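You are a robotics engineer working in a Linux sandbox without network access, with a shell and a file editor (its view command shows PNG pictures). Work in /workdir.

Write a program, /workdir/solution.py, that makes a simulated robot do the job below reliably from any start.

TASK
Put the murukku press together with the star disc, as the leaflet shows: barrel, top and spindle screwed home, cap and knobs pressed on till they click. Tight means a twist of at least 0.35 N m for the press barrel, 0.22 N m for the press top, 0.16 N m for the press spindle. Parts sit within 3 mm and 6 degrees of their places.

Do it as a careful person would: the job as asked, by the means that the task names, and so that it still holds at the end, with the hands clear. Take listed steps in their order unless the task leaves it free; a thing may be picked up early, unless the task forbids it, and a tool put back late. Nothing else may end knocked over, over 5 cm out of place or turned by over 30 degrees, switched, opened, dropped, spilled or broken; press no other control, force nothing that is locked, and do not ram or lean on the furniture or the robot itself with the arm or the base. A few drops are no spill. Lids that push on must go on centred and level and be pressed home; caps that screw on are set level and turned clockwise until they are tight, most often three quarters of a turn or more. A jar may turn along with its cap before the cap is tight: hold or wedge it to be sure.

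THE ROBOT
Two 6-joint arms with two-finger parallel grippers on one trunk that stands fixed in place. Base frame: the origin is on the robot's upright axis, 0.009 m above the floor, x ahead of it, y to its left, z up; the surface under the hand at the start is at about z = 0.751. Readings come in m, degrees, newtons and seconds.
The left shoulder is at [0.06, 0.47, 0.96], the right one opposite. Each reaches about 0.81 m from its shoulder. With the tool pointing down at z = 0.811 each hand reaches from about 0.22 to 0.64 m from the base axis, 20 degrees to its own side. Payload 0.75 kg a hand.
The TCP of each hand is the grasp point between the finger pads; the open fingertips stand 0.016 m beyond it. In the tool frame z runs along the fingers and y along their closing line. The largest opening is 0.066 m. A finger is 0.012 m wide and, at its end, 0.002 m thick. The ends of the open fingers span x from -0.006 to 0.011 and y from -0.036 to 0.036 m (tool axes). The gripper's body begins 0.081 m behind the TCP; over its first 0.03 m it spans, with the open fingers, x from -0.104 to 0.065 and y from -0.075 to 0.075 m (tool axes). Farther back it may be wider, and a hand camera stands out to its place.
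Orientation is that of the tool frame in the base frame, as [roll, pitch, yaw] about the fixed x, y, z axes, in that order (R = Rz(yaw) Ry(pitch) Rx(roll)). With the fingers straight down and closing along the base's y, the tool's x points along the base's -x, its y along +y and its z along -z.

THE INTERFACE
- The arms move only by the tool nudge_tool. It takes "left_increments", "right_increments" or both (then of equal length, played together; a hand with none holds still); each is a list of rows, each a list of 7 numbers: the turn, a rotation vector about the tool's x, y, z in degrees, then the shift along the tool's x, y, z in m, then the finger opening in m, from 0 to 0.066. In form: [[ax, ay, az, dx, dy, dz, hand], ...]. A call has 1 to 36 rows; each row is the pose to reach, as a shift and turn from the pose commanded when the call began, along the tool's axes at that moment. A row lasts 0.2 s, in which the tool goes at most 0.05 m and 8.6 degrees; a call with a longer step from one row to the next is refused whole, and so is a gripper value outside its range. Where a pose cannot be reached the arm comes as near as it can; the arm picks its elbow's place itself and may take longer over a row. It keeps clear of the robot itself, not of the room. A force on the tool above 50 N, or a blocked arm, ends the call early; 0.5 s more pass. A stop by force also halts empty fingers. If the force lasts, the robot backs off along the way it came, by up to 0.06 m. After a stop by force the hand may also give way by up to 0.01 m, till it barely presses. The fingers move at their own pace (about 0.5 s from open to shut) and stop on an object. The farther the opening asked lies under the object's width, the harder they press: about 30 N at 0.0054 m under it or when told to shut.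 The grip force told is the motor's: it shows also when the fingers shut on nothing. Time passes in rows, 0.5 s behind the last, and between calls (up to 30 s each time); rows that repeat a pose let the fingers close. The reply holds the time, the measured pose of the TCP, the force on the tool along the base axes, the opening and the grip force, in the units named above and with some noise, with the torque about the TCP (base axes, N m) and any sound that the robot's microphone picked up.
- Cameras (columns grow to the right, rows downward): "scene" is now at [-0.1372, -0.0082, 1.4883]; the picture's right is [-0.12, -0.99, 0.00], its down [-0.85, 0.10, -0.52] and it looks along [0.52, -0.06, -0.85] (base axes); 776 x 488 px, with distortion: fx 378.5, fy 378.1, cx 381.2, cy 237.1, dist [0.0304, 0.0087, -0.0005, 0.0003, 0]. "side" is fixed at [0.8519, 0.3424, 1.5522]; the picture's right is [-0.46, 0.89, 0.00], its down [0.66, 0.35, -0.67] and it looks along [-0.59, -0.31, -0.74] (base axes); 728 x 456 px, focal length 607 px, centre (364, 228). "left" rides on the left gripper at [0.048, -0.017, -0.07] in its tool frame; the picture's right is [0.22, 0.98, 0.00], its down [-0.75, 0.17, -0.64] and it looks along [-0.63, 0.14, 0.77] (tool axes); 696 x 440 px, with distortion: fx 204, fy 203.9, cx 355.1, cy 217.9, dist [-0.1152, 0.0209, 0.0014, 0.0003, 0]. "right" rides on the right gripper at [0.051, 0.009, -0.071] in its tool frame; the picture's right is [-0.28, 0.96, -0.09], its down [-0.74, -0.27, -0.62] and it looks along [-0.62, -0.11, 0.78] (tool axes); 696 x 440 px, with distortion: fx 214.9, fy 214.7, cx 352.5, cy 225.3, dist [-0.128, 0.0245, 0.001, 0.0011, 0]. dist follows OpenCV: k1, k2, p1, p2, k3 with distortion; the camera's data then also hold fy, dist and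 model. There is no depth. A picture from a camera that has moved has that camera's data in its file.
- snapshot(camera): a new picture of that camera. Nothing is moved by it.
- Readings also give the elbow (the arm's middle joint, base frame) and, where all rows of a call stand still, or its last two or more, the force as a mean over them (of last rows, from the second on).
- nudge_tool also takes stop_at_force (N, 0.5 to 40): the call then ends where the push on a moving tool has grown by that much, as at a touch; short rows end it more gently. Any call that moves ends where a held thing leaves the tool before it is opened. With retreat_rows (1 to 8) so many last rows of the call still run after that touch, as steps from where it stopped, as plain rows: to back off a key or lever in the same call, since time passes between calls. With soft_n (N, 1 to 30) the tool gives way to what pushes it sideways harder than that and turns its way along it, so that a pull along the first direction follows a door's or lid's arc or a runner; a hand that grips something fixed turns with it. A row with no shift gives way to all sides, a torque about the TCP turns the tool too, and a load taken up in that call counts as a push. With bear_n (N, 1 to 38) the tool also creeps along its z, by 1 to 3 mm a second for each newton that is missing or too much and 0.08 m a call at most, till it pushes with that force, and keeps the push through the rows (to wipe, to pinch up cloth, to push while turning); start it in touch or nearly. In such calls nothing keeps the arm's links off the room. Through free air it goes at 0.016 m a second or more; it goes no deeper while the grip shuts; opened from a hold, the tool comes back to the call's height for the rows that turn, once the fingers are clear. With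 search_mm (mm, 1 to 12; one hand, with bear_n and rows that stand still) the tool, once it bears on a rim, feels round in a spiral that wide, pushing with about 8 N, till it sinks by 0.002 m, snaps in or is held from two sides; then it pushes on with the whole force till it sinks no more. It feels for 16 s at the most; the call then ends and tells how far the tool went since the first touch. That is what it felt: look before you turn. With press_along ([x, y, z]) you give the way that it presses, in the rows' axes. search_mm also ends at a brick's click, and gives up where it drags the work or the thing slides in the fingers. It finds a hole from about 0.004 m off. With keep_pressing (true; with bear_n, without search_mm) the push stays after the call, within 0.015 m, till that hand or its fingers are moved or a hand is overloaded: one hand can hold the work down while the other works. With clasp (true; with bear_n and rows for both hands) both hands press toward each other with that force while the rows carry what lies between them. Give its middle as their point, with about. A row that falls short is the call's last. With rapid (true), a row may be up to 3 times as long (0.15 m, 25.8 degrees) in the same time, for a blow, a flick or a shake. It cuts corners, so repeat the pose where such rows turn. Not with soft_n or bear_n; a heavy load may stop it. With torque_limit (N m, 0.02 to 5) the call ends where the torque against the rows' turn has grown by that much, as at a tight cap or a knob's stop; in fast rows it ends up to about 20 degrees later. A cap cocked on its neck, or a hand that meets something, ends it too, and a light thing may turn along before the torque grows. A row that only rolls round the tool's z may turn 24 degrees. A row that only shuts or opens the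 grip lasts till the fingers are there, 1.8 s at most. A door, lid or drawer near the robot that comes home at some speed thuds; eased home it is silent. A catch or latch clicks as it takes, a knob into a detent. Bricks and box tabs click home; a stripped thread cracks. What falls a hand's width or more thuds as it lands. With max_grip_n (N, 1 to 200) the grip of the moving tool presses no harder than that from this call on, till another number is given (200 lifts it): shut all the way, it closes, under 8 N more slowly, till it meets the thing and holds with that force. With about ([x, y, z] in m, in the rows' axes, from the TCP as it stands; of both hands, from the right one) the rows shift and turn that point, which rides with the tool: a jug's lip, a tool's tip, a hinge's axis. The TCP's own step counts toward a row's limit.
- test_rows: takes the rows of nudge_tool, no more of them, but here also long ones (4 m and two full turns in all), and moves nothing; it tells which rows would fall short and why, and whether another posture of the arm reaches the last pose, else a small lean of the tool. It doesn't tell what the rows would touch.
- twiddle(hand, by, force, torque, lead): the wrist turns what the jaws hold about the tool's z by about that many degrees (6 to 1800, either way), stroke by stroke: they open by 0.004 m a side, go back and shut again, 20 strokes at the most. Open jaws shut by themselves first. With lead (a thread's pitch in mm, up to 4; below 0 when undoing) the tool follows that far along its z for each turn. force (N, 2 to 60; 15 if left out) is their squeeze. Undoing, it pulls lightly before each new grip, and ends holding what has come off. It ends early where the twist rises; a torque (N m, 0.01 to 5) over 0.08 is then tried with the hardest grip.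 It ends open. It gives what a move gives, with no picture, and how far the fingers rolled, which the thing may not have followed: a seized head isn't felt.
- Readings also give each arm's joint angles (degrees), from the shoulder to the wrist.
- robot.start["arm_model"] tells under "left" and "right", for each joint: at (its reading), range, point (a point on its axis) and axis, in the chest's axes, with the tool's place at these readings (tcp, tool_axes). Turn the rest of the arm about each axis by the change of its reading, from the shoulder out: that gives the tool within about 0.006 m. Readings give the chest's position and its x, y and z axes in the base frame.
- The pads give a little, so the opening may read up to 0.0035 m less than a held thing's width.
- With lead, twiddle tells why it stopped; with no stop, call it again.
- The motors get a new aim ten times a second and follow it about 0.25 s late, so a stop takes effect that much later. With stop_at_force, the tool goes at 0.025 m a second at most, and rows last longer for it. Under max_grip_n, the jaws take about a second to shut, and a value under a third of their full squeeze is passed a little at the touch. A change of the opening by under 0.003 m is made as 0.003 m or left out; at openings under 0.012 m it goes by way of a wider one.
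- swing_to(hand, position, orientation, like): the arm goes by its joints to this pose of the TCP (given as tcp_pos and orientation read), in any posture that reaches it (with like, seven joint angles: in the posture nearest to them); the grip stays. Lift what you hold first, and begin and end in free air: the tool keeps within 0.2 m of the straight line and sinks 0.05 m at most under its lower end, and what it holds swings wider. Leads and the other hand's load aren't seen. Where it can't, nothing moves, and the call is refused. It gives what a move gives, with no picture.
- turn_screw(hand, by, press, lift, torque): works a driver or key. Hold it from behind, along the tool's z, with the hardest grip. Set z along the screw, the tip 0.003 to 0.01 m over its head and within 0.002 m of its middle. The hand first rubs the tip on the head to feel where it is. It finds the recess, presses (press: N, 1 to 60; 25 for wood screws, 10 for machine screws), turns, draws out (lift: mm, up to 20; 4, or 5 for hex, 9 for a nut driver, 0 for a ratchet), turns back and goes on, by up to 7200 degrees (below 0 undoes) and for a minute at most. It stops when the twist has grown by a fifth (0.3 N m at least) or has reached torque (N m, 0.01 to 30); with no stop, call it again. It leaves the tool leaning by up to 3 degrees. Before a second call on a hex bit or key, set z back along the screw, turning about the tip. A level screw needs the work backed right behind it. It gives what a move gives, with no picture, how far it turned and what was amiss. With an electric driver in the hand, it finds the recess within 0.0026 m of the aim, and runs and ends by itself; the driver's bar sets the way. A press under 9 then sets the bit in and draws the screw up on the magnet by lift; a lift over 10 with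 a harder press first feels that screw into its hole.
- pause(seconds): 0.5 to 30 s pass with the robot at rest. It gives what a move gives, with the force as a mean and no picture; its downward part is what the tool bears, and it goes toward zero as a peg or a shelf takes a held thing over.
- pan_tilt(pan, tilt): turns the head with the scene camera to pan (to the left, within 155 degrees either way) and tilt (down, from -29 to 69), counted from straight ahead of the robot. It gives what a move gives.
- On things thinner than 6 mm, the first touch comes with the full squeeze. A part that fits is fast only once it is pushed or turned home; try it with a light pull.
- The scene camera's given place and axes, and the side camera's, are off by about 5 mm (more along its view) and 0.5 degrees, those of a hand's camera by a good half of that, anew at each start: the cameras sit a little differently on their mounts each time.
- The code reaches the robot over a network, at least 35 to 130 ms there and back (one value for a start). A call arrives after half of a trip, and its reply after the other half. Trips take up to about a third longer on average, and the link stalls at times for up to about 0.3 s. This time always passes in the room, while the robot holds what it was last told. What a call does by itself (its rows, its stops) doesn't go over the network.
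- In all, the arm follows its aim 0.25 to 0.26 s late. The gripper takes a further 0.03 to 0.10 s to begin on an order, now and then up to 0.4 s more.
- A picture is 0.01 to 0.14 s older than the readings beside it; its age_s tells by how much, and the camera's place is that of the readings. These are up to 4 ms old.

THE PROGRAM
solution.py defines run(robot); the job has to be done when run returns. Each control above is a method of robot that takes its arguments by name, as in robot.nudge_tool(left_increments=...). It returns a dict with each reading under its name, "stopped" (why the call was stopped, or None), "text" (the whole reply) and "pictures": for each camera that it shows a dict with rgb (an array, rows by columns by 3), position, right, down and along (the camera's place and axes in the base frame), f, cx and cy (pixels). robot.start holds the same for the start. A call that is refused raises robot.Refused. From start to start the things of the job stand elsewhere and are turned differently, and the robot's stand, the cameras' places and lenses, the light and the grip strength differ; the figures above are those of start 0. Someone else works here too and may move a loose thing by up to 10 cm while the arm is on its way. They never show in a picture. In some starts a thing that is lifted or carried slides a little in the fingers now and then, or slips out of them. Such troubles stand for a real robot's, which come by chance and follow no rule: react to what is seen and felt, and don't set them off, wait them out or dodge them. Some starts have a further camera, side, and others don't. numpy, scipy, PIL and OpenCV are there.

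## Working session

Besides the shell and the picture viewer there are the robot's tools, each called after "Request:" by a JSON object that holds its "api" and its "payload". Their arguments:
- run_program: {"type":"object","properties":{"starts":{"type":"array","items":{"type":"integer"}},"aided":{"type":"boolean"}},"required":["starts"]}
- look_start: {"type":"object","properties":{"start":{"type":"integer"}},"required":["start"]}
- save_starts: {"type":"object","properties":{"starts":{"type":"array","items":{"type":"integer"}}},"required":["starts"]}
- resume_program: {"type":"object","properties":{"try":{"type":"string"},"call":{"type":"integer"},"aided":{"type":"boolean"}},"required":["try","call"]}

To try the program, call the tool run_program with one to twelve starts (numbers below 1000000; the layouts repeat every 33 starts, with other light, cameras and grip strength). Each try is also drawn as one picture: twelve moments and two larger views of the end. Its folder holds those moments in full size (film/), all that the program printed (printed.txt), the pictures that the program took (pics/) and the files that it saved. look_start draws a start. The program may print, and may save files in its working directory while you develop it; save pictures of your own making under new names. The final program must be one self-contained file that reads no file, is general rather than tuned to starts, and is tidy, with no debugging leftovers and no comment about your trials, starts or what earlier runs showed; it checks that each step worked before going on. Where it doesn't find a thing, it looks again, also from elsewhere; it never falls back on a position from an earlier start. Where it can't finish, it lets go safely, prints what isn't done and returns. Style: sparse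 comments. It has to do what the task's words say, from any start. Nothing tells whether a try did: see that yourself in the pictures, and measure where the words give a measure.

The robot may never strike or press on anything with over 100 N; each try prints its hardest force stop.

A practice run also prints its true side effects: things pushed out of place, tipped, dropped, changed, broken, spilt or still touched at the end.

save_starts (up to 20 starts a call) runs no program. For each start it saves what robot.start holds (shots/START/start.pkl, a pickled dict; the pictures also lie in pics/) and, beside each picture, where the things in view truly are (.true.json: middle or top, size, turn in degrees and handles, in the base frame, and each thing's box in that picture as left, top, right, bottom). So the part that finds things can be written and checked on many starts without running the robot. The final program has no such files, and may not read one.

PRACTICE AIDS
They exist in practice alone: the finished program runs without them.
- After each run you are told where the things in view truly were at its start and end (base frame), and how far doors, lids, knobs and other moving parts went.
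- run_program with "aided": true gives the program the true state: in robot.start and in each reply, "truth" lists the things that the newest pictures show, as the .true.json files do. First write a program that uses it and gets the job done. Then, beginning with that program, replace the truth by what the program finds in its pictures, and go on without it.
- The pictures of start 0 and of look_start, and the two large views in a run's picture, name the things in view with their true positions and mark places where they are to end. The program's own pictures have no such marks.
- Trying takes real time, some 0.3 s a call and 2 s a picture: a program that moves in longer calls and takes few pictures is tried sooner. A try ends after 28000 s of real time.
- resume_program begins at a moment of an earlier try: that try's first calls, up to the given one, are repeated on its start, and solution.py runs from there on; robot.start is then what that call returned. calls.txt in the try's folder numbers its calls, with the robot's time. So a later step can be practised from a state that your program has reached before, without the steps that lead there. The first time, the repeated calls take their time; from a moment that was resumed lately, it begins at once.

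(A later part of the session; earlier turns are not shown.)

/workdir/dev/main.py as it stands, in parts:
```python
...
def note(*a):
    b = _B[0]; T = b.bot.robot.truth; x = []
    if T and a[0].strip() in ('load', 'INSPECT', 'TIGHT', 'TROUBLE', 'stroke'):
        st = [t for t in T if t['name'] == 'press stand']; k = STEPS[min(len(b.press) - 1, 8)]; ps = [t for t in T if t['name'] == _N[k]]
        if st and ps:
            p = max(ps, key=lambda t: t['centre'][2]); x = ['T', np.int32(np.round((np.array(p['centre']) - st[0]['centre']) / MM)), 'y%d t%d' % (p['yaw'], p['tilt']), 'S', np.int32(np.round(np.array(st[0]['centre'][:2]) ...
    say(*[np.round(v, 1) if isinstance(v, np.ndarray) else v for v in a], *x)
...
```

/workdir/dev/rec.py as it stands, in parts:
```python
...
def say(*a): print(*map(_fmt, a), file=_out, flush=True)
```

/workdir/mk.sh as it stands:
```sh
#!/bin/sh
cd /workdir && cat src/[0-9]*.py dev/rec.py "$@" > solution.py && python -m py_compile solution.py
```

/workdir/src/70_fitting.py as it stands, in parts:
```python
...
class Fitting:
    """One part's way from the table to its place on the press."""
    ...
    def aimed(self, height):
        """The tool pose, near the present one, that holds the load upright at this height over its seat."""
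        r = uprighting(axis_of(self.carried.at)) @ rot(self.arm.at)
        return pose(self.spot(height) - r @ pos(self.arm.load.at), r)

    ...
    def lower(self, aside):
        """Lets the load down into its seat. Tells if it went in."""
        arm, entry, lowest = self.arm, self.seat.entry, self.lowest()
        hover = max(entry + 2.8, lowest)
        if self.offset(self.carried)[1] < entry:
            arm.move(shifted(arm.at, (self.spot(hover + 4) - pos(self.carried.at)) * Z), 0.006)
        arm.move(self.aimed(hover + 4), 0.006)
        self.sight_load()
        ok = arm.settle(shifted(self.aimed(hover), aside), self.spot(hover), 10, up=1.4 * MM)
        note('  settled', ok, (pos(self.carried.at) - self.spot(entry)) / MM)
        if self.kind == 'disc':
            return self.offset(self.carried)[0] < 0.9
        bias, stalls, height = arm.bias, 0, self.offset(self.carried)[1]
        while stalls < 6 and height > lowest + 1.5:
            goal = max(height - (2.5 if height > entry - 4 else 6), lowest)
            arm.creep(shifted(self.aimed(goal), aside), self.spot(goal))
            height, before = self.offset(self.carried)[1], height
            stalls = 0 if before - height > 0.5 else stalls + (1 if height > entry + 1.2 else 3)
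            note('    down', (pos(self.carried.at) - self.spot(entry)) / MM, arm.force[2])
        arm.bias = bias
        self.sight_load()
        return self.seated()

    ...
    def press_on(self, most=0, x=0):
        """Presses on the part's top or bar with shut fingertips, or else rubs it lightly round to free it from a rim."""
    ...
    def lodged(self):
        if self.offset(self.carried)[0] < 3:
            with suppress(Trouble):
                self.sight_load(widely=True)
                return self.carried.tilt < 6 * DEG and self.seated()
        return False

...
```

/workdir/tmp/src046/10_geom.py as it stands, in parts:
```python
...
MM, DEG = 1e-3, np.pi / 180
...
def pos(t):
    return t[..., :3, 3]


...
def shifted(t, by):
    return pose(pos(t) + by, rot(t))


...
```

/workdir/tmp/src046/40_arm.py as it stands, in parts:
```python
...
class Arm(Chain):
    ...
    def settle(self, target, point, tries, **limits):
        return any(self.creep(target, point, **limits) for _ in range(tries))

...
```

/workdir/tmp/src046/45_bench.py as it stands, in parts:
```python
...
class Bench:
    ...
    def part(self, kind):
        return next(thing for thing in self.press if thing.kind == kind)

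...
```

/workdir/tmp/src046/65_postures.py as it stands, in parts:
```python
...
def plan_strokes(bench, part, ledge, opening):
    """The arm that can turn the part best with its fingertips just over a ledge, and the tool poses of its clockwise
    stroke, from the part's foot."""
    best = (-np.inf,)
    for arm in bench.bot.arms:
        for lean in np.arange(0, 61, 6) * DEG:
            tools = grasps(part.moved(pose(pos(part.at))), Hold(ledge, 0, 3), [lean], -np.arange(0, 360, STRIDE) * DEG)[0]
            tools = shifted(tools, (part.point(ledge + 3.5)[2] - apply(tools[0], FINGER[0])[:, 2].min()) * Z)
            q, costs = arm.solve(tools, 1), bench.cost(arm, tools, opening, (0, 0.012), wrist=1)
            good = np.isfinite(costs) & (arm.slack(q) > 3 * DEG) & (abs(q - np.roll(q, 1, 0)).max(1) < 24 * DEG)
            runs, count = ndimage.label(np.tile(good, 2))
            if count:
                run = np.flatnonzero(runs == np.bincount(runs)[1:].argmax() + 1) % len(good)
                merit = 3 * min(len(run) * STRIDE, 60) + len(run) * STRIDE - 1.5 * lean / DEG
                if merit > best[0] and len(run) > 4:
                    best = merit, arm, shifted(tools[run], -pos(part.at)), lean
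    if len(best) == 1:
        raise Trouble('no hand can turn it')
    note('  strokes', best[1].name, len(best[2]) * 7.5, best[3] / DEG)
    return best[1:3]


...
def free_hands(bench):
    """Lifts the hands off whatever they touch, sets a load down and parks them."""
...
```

```bash
cd /workdir && cat src/55_find.py
```

```text
# ---------------------------------------------------------------- finding things

# Spans of redness and yellowness.
BRASS, GREY = [(0.08, 0.2), (0.45, 1.3)], [(-0.08, -0.12), (0.06, 0.05)]
WOOD, PALE_WOOD = [(0.28, -0.05), (0.47, 0.3)], [(0.08, 0.21), (0.18, 0.4)]
# Each loose thing's colour and the tilts at which it can rest, with the plainest to see first.
LOOKS = {'disc': (BRASS, [0]), 'top': (BRASS, [0, 90, 180]), 'piston': (GREY, [0, 100, 180]),
         'barrel': (BRASS, [0, 92, 180, 84, 100]), 'holder': (None, [0]), 'bottle cap': (None, [0, 90]),
         'handle': (GREY, [0, 90, 133]), 'cap': (GREY, [0, 90, 180]), 'peg': (PALE_WOOD, [0]), 'knob': (WOOD, [0, 88, 180]),
         'spindle': (GREY, [0, 76, 84, 96])}


def resting(kind, scale, tilts=None, step=None):
    """The thing in each way that it can lie, with its middle over the origin."""
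    for tilt in tilts or LOOKS[kind][1]:
        thing = Thing(kind, pose(r=about(0, tilt * DEG)), scale)
        flat = shifted(thing.at, -thing.middle * [1, 1, 0] - thing.skin()[:, 2].min() * Z)
        period = 2 * np.pi if tilt % 180 else np.pi if kind == 'handle' else 0.01
        for yaw in np.arange(0, period, step or min(6 * MM / thing.extent, 0.3)):
            yield thing.moved(pose(r=about(2, yaw)) @ flat)


def stencil(thing, count=40):
    """Points, channels and weights that tell the thing from above; edges of each direction count alike."""
    points, tangents = thing.edges(np.array([0.001, 0, 0.6]), 2 * MM)
    angle = 2 * heading_of(tangents)
    rarity = np.cumsum(1 / np.exp(1.5 * np.cos(angle - angle[:, None])).sum(1))
    edge = np.searchsorted(rarity, np.arange(0.5, count) / count * rarity[-1])
    speckled = thing.kind == 'spindle' and thing.tilt > 0.5
    body = apply(thing.at, grid([-4 * MM, 0, 4 * MM], [0], np.linspace(0.05, 0.95, 12 * speckled) * thing.height))
    return (np.vstack([points[edge], points[edge], body]), np.repeat([0, 1, 2], [count, count, len(body)]),
            np.r_[np.cos(angle[edge]), -np.sin(angle[edge]), np.ones(len(body))] / count)


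class Relief:
    """The edges on which several views agree, in level layers over the table."""
    CELL = np.array([1.5, 1.5, 3]) * MM

    def __init__(self, views, corner, size):
        self.corner = corner
        nx, ny, layers = (np.array(size) / self.CELL / [8, 8, 1]).astype(int)
        self.grain = np.zeros((layers, 3, 8 * nx, 8 * ny), np.float32)
        for k, layer in enumerate(self.grain):
            nodes = grid(8 * np.arange(-1, nx + 1) + 3.5, 8 * np.arange(-1, ny + 1) + 3.5, [k]) * self.CELL
            nodes = apply(corner, nodes).reshape(nx + 2, ny + 2, 3)
            total = np.full(layer.shape[1:], 0.15, np.float32)
            for view in views:
                steep = steepness(pos(view.pose), nodes)
                used = np.flatnonzero(steep.any(0))
                if len(used) > 3:
                    pixels, weight = (cv2.resize(np.float32(m[:, used]), None, fx=8, fy=8)[8:-8, 8:-8]
                                      for m in (view.project(nodes), steep))
                    weight *= cv2.remap(view.free, pixels, None, cv2.INTER_NEAREST)
                    tone = tone_of(cv2.remap(view.rgb, pixels, None, cv2.INTER_LINEAR))
                    span = slice(8 * used[0], 8 * used[-2])
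                    layer[..., span] += weight * grain_of(tone, 0.03)
                    total[:, span] += weight
            layer /= total

    def cells(self, points):
        return apply(inverse(self.corner), points) / self.CELL

    def erase(self, points):
        """Drops the edges over and under a body that is known."""
        outline = cv2.convexHull(np.int32(self.cells(points).round()[:, [1, 0]].copy()))
        keep = np.ones(self.grain.shape[2:], np.uint8)
        self.grain *= cv2.erode(cv2.fillConvexPoly(keep, outline, 0), np.ones((3, 3)))

    def line_strength(self, frames):
        """How clear an edge runs along each frame's y."""
        cells = self.cells(apply(frames, grid([0], np.arange(-0.4, 0.4, 0.01), [0])))
        return -sample(self.grain[round(cells[0, 0, 2]), 0], cells[..., [1, 0]]).mean(1)

    def boards(self, foot):
        """The clearest board on each side of the stand's foot."""
        _, split, k = self.cells(foot + 8 * MM * Z).round().astype(int)
        best = {}
        for yaw in np.arange(-25, 25.1, 1) * DEG:
            pairs = []
            for heading, sides in ((yaw, np.arange(162, 199, 3)), (yaw + 90 * DEG, np.arange(202, 244, 3))):
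                across, along = about(2, heading)[:2, :2].T
                line = cv2.line(np.zeros((101, 101), np.float32), *np.int32(50.5 + np.outer([50, -50], along[::-1])), 1)
                edge = np.sin(2 * heading) * self.grain[k, 1] - np.cos(2 * heading) * self.grain[k, 0]
                edge = np.minimum(cv2.filter2D(edge, -1, line / line.sum()), 0.35)
                steps = np.outer(sides * MM / 2 / self.CELL[0], across).round().astype(int)
                pairs.append((sides, np.array([np.roll(edge, d, (0, 1)) + np.roll(edge, -d, (0, 1)) for d in steps])))
            total = sum(strength.max(0) for _, strength in pairs)
            for side in (1, -1):
                aside = side * (np.arange(total.shape[1]) - split) * self.CELL[1]
                _, score, _, (j, i) = cv2.minMaxLoc(total * ((aside > 0.16) & (aside < 0.3)))
                if side not in best or score > best[side][0]:
                    at = self.corner @ pose(self.CELL * [i, j, 0] + (foot - pos(self.corner)) * Z, about(2, yaw))
                    best[side] = score, Slab(at, [sides[strength[:, i, j].argmax()] for sides, strength in pairs] + [8])
        return [board for _, board in best.values()]

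    def candidates(self, shapes, levels, count):
        """The scores and places where one of these shapes, set on one of these levels, fits best."""
        shape, found = self.grain.shape[2:], []
        for thing in shapes:
            points, channels, weights = stencil(thing)
            for level in levels:
                lift = (level - pos(self.corner)[2]) * Z
                score = np.zeros(shape, np.float32)
                for (*cell, k), channel, weight in zip(((points + lift) / self.CELL).round().astype(int), channels, weights):
                    into, source = (tuple(slice(max(s * d, 0), n + min(s * d, 0)) for d, n in zip(cell, shape)) for s in (-1, 1))
                    cv2.scaleAdd(self.grain[min(k, len(self.grain) - 1), channel][source], weight, score[into], score[into])
                for _ in range(count):
                    _, best, _, (j, i) = cv2.minMaxLoc(score)
                    cv2.circle(score, (j, i), 8, 0, -1)
                    found.append((best, thing.moved(self.corner @ shifted(thing.at, self.CELL * [i, j, 0] + lift))))
        chosen = []
        for best, thing in sorted(found, key=lambda pair: -pair[0]):
            near = [t for _, t in chosen if norm(thing.middle - t.middle) < thing.extent]
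            same = any(norm(thing.middle - t.middle) < 0.012 and axis_of(thing.at) @ axis_of(t.at) > 0.7 for t in near)
            if len(near) < 4 and not same:
                chosen.append((best, thing))
            if len(chosen) == count:
                break
        return chosen


def nearest_views(views, point, count=8):
    return sorted((v for v in views if v.shows(point)), key=lambda v: v.scale_at(point))[:count]


def tones_at(points, view):
    return np.log(sample(view.rgb, view.project(points[view.shows(points)])) + 20.0)


def balance_white(views, chain, card):
    paper = apply(card, grid(np.linspace(-0.19, 0.19, 16), np.linspace(0.02, 0.27, 12), [0]))
    tones = np.vstack([tones_at(paper, v) for v in views if v.chain is chain])
    tones = tones[tones.max(1) < np.log(270)]
    chain.white = np.median(tones - tones[:, 1:2], 0)


def miscolour(thing, views):
    """How far the thing's colour, against the leaflet's white, lies from what it should be."""
    span = LOOKS[thing.kind][0]
    points = thing.middle + 0.6 * (thing.skin() - thing.middle)
    hue = np.median(-np.diff(np.vstack([tones_at(points, v) - v.chain.white for v in views] + [0 * X])), 0)
    return norm(hue - np.clip(hue, *span)) if span else 0


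def starriness(disc, views):
    """The star disc has a hole in its middle and nothing round it; the others have holes or a slot farther out."""
    spots = grid(*[np.arange(-12, 12.1, 0.6) * MM] * 2, [2.5 * MM])
    radius, points = norm(spots[:, :2]) / MM, apply(disc.at, spots * disc.scale)
    tones = [tones_at(points, v) for v in views if v.shows(points).all()] or [0 * points]
    marks = norm(np.median([t - np.median(t, 0) for t in tones], 0))
    return marks[radius < 4].mean() / (np.percentile(marks[(radius > 8.5) & (radius < 12)], 98) + 0.01)


def find_fixtures(bench, relief, views):
    """The stand, which at first gives the table's height and the parts' size, the boards and the table's front edge."""
    new = not bench.press
    sizes = [Thing('stand', pose(), scale) for scale in np.unique(bench.scale + new * np.arange(-0.12, 0.14, 0.02))]
    score, stand = relief.candidates(sizes, np.unique(bench.level + new * np.arange(-18, 22, 3) * MM), 1)[0]
    if score < 0.2:
        raise Trouble('the stand is not to be seen')
    stand = stand.fitted(nearest_views(views, stand.middle, 12), np.array([3, 3, 3 * new]) * MM, growth=0.02 * new)
    bench.level, bench.scale, bench.lost = pos(stand.at)[2], stand.scale, False
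    bench.press = [t.moved(shifted(t.at, stand.middle - bench.press[0].middle)) for t in bench.press] or [stand]
    near = nearest_views(views, bench.press[-1].middle)
    turns = [[t.moved(turned(t.at, r, stand.middle)) for t in bench.press] for r in about(2, np.arange(0, 360, 2.5) * DEG)]
    bench.press = max(turns, key=lambda press: sum(t.agreement(near) for t in press if t.kind in ('handle', 'knob')))
    x, yaw = grid(np.arange(-0.185, -0.08, MM), np.arange(-6, 6, 0.2) * DEG).T
    fronts = bench.middle @ pose(x[:, None] * X, about(2, yaw))
    bench.front = fronts[relief.line_strength(fronts).argmax()]
    bench.boards = relief.boards(pos(stand.at))


def rated(bench, relief, views, kind, count):
    """Where things of a kind may lie and the merit of each, the likeliest first."""
    heights, found = [0, 8, 17] if kind == 'disc' else [0, 8, 14] if kind in ('cap', 'knob') else [0, 8], []
    shapes = [thing for size in ([0.93, 1, 1.07] if kind == 'disc' else [1]) for thing in resting(kind, size * bench.scale)]
    for score, thing in relief.candidates(shapes, bench.level + np.array(heights) * MM * bench.scale, count):
        near = nearest_views(views, thing.middle)
        tilts = [0, 9 * DEG] if kind != 'handle' and np.sin(thing.tilt) < 0.1 else [5 * DEG]
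        fits = [thing.fitted(near, 3 * MM, tilt, others=bench.solids, growth=0.03 * (kind == 'disc')) for tilt in tilts]
        scores = [fit.agreement(near, bench.solids) - 0.08 * k for k, fit in enumerate(fits)]
        thing, resting_tilt = fits[np.argmax(scores)], thing.tilt
        skin = thing.skin()
        gap = np.minimum(bench.distance(skin, bench.loose), skin[:, 2] - bench.ground(skin, 3.5 * MM)).min()
        afloat = max(gap - (11 if kind == 'disc' else 4) * MM, -gap - 4 * MM)
        merit = max(scores) + 0.6 * score - 1.5 * miscolour(thing, near) - max(abs(thing.tilt - resting_tilt) - 15 * DEG, 0)
        found.append((merit - np.clip(afloat / (30 * MM), 0, 0.15), thing))
    return sorted(found, key=lambda pair: -pair[0] + 0.06 * sum(
        g.thing.kind == kind and norm(g.thing.middle - pair[1].middle) < 0.02 for g in bench.snags))


def find_loose(bench, relief, views, lenient=False):
    """What is not on the press yet, wherever and however it lies, the clearest first. Tells if all its parts were found."""
    wanted = STEPS[len(bench.press) - 1:]
    missing = wanted + ['disc', 'disc', 'holder', 'bottle cap'] + ['peg'] * ('disc' not in wanted)
    relief.erase(apply(bench.card, grid([-0.21, 0.21], [0, 0.5], [0])))
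    relief.erase(apply(bench.front, grid([-0.2, -0.02], [-0.7, 0.7], [0])))
    stand, bench.loose = bench.press[0], []
    relief.erase(Thing('top', stand.at, 1.2 * stand.scale).skin())
    for extra, kind in [*product((0.22, 0), LOOKS), *product([-0.1] * lenient, wanted)]:
        enough = extra + {'disc': 0.58, 'cap': 0.55, 'barrel': 0.36, 'spindle': 0.48}.get(kind, 0.41)
        for merit, thing in rated(bench, relief, views, kind, 6 + 4 * missing.count(kind)) if kind in missing else ():
            if all(norm(thing.middle - t.middle) > 0.016 and t.distance(thing.skin()).min() > -4 * MM for t in bench.loose):
                note(kind, merit) if kind in missing and not extra else 0
                if kind not in missing or merit < enough:
                    break
                missing.remove(kind)
                bench.loose.append(thing)
                relief.erase(thing.skin())
    stars = {t: starriness(t, nearest_views(views, t.middle)) for t in bench.loose if t.kind == 'disc'}
    note('stars', list(stars.values()))
    for disc in stars:
        if 'disc' not in wanted or stars[disc] < max(1, *stars.values()):
            disc.kind = 'spare disc'
    return sum(t.kind in wanted for t in bench.loose) == len(wanted)


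def relief_of(bench, views):
    return Relief(views, bench.middle @ pose([-0.19, -0.58, -0.021]), (0.42, 1.1, 0.129))


def search(bench):
    """Looks the table over anew."""
    for lenient in (False, True):
        bench.loose, bench.unseen = [], CLUTTER
        views = look_round(bench, 12)
        bench.unseen, relief = 0, relief_of(bench, views)
        if bench.lost:
            find_fixtures(bench, relief, views)
        if find_loose(bench, relief, views, lenient):
            return


def survey(bench):
    """Learns how the arms truly stand and where everything is."""
    arms = bench.bot.arms
    for arm in arms:
        arm.swing(arm.parked)
    head, bench.card = look_for_card(bench.bot)
    views = []
    for count in (14, 8):
        views += look_round(bench, count)
        print_marks, _, fits = calibrate([head] + views, arms, bench.card)
        note('fits', fits)
        if all(sum(v.chain is arm and n > 15 for v, n in zip(views, fits[1:])) > 7 for arm in arms):
            break
    bench.card, bench.unseen = card_through(print_marks, bench.card), 0
    for arm in arms:
        balance_white(views, arm, bench.card)
    relief = relief_of(bench, views)
    find_fixtures(bench, relief, views)
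    if not find_loose(bench, relief, views):
        search(bench)
```

```bash
cd /workdir && cat > tmp/e47b.py <<'E'
from tmp.ed import *
sub('80', """        with suppress(Trouble):
            free_hands(bench)""", """        if bench.press:
            with suppress(Trouble):
                free_hands(bench)""")
sub('70', "        ok = arm.settle(shifted(self.aimed(hover)", "        arm.settle(shifted(self.aimed(hover)")
sub('70', "note('  settled', ok, ", "note('  settled', ")
sub('65', "-pos(part.at)), lean\n", "-pos(part.at))\n")
sub('65', ", len(best[2]) * 7.5, best[3] / DEG)\n    return best[1:3]", ", len(best[2]) * 7.5)\n    return best[1:]")
E
PYTHONPATH=. python tmp/e47b.py
cat > mkfinal.py <<'E'
import glob,re,ast,sys,collections
s=''.join(open(f).read() for f in sorted(glob.glob('/workdir/src/[0-9]*.py')))
s=''.join(l for l in s.splitlines(True) if not l.lstrip().startswith('note('))
ast.parse(s); open(sys.argv[1],'w').write(s)
W=collections.Counter(re.findall(r'[A-Za-z_]\w*',s))
print('unused',[n for n in re.findall(r'^\s*(?:def|class) (\w+)',s,re.M)+re.findall(r'\b([A-Z_]{2,})\b',s) if W[n]<2])
L=[len(l) for l in s.splitlines()]; print('lines',len(L),'>120:',sum(x>120 for x in L),'max',max(L),[w for w in('note','open','truth','say') if W[w]])
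E
python mkfinal.py tmp/final.py; python -m pyflakes tmp/final.py 2>&1 | head
cat > dev/force.py <<'E'
_dh = Fitting.drop_handle
def _dh2(self):
    _dh(self)
    if self.home: say('FORCED'); self.press_on(7, 20)
Fitting.drop_handle = _dh2
E
./mk.sh dev/main.py dev/force.py && cp -r src tmp/src047
```

```text
unused ['SIFT', 'RANSAC']
lines 2265 >120: 40 max 132 ['open']
python3.13: No module named pyflakes
```

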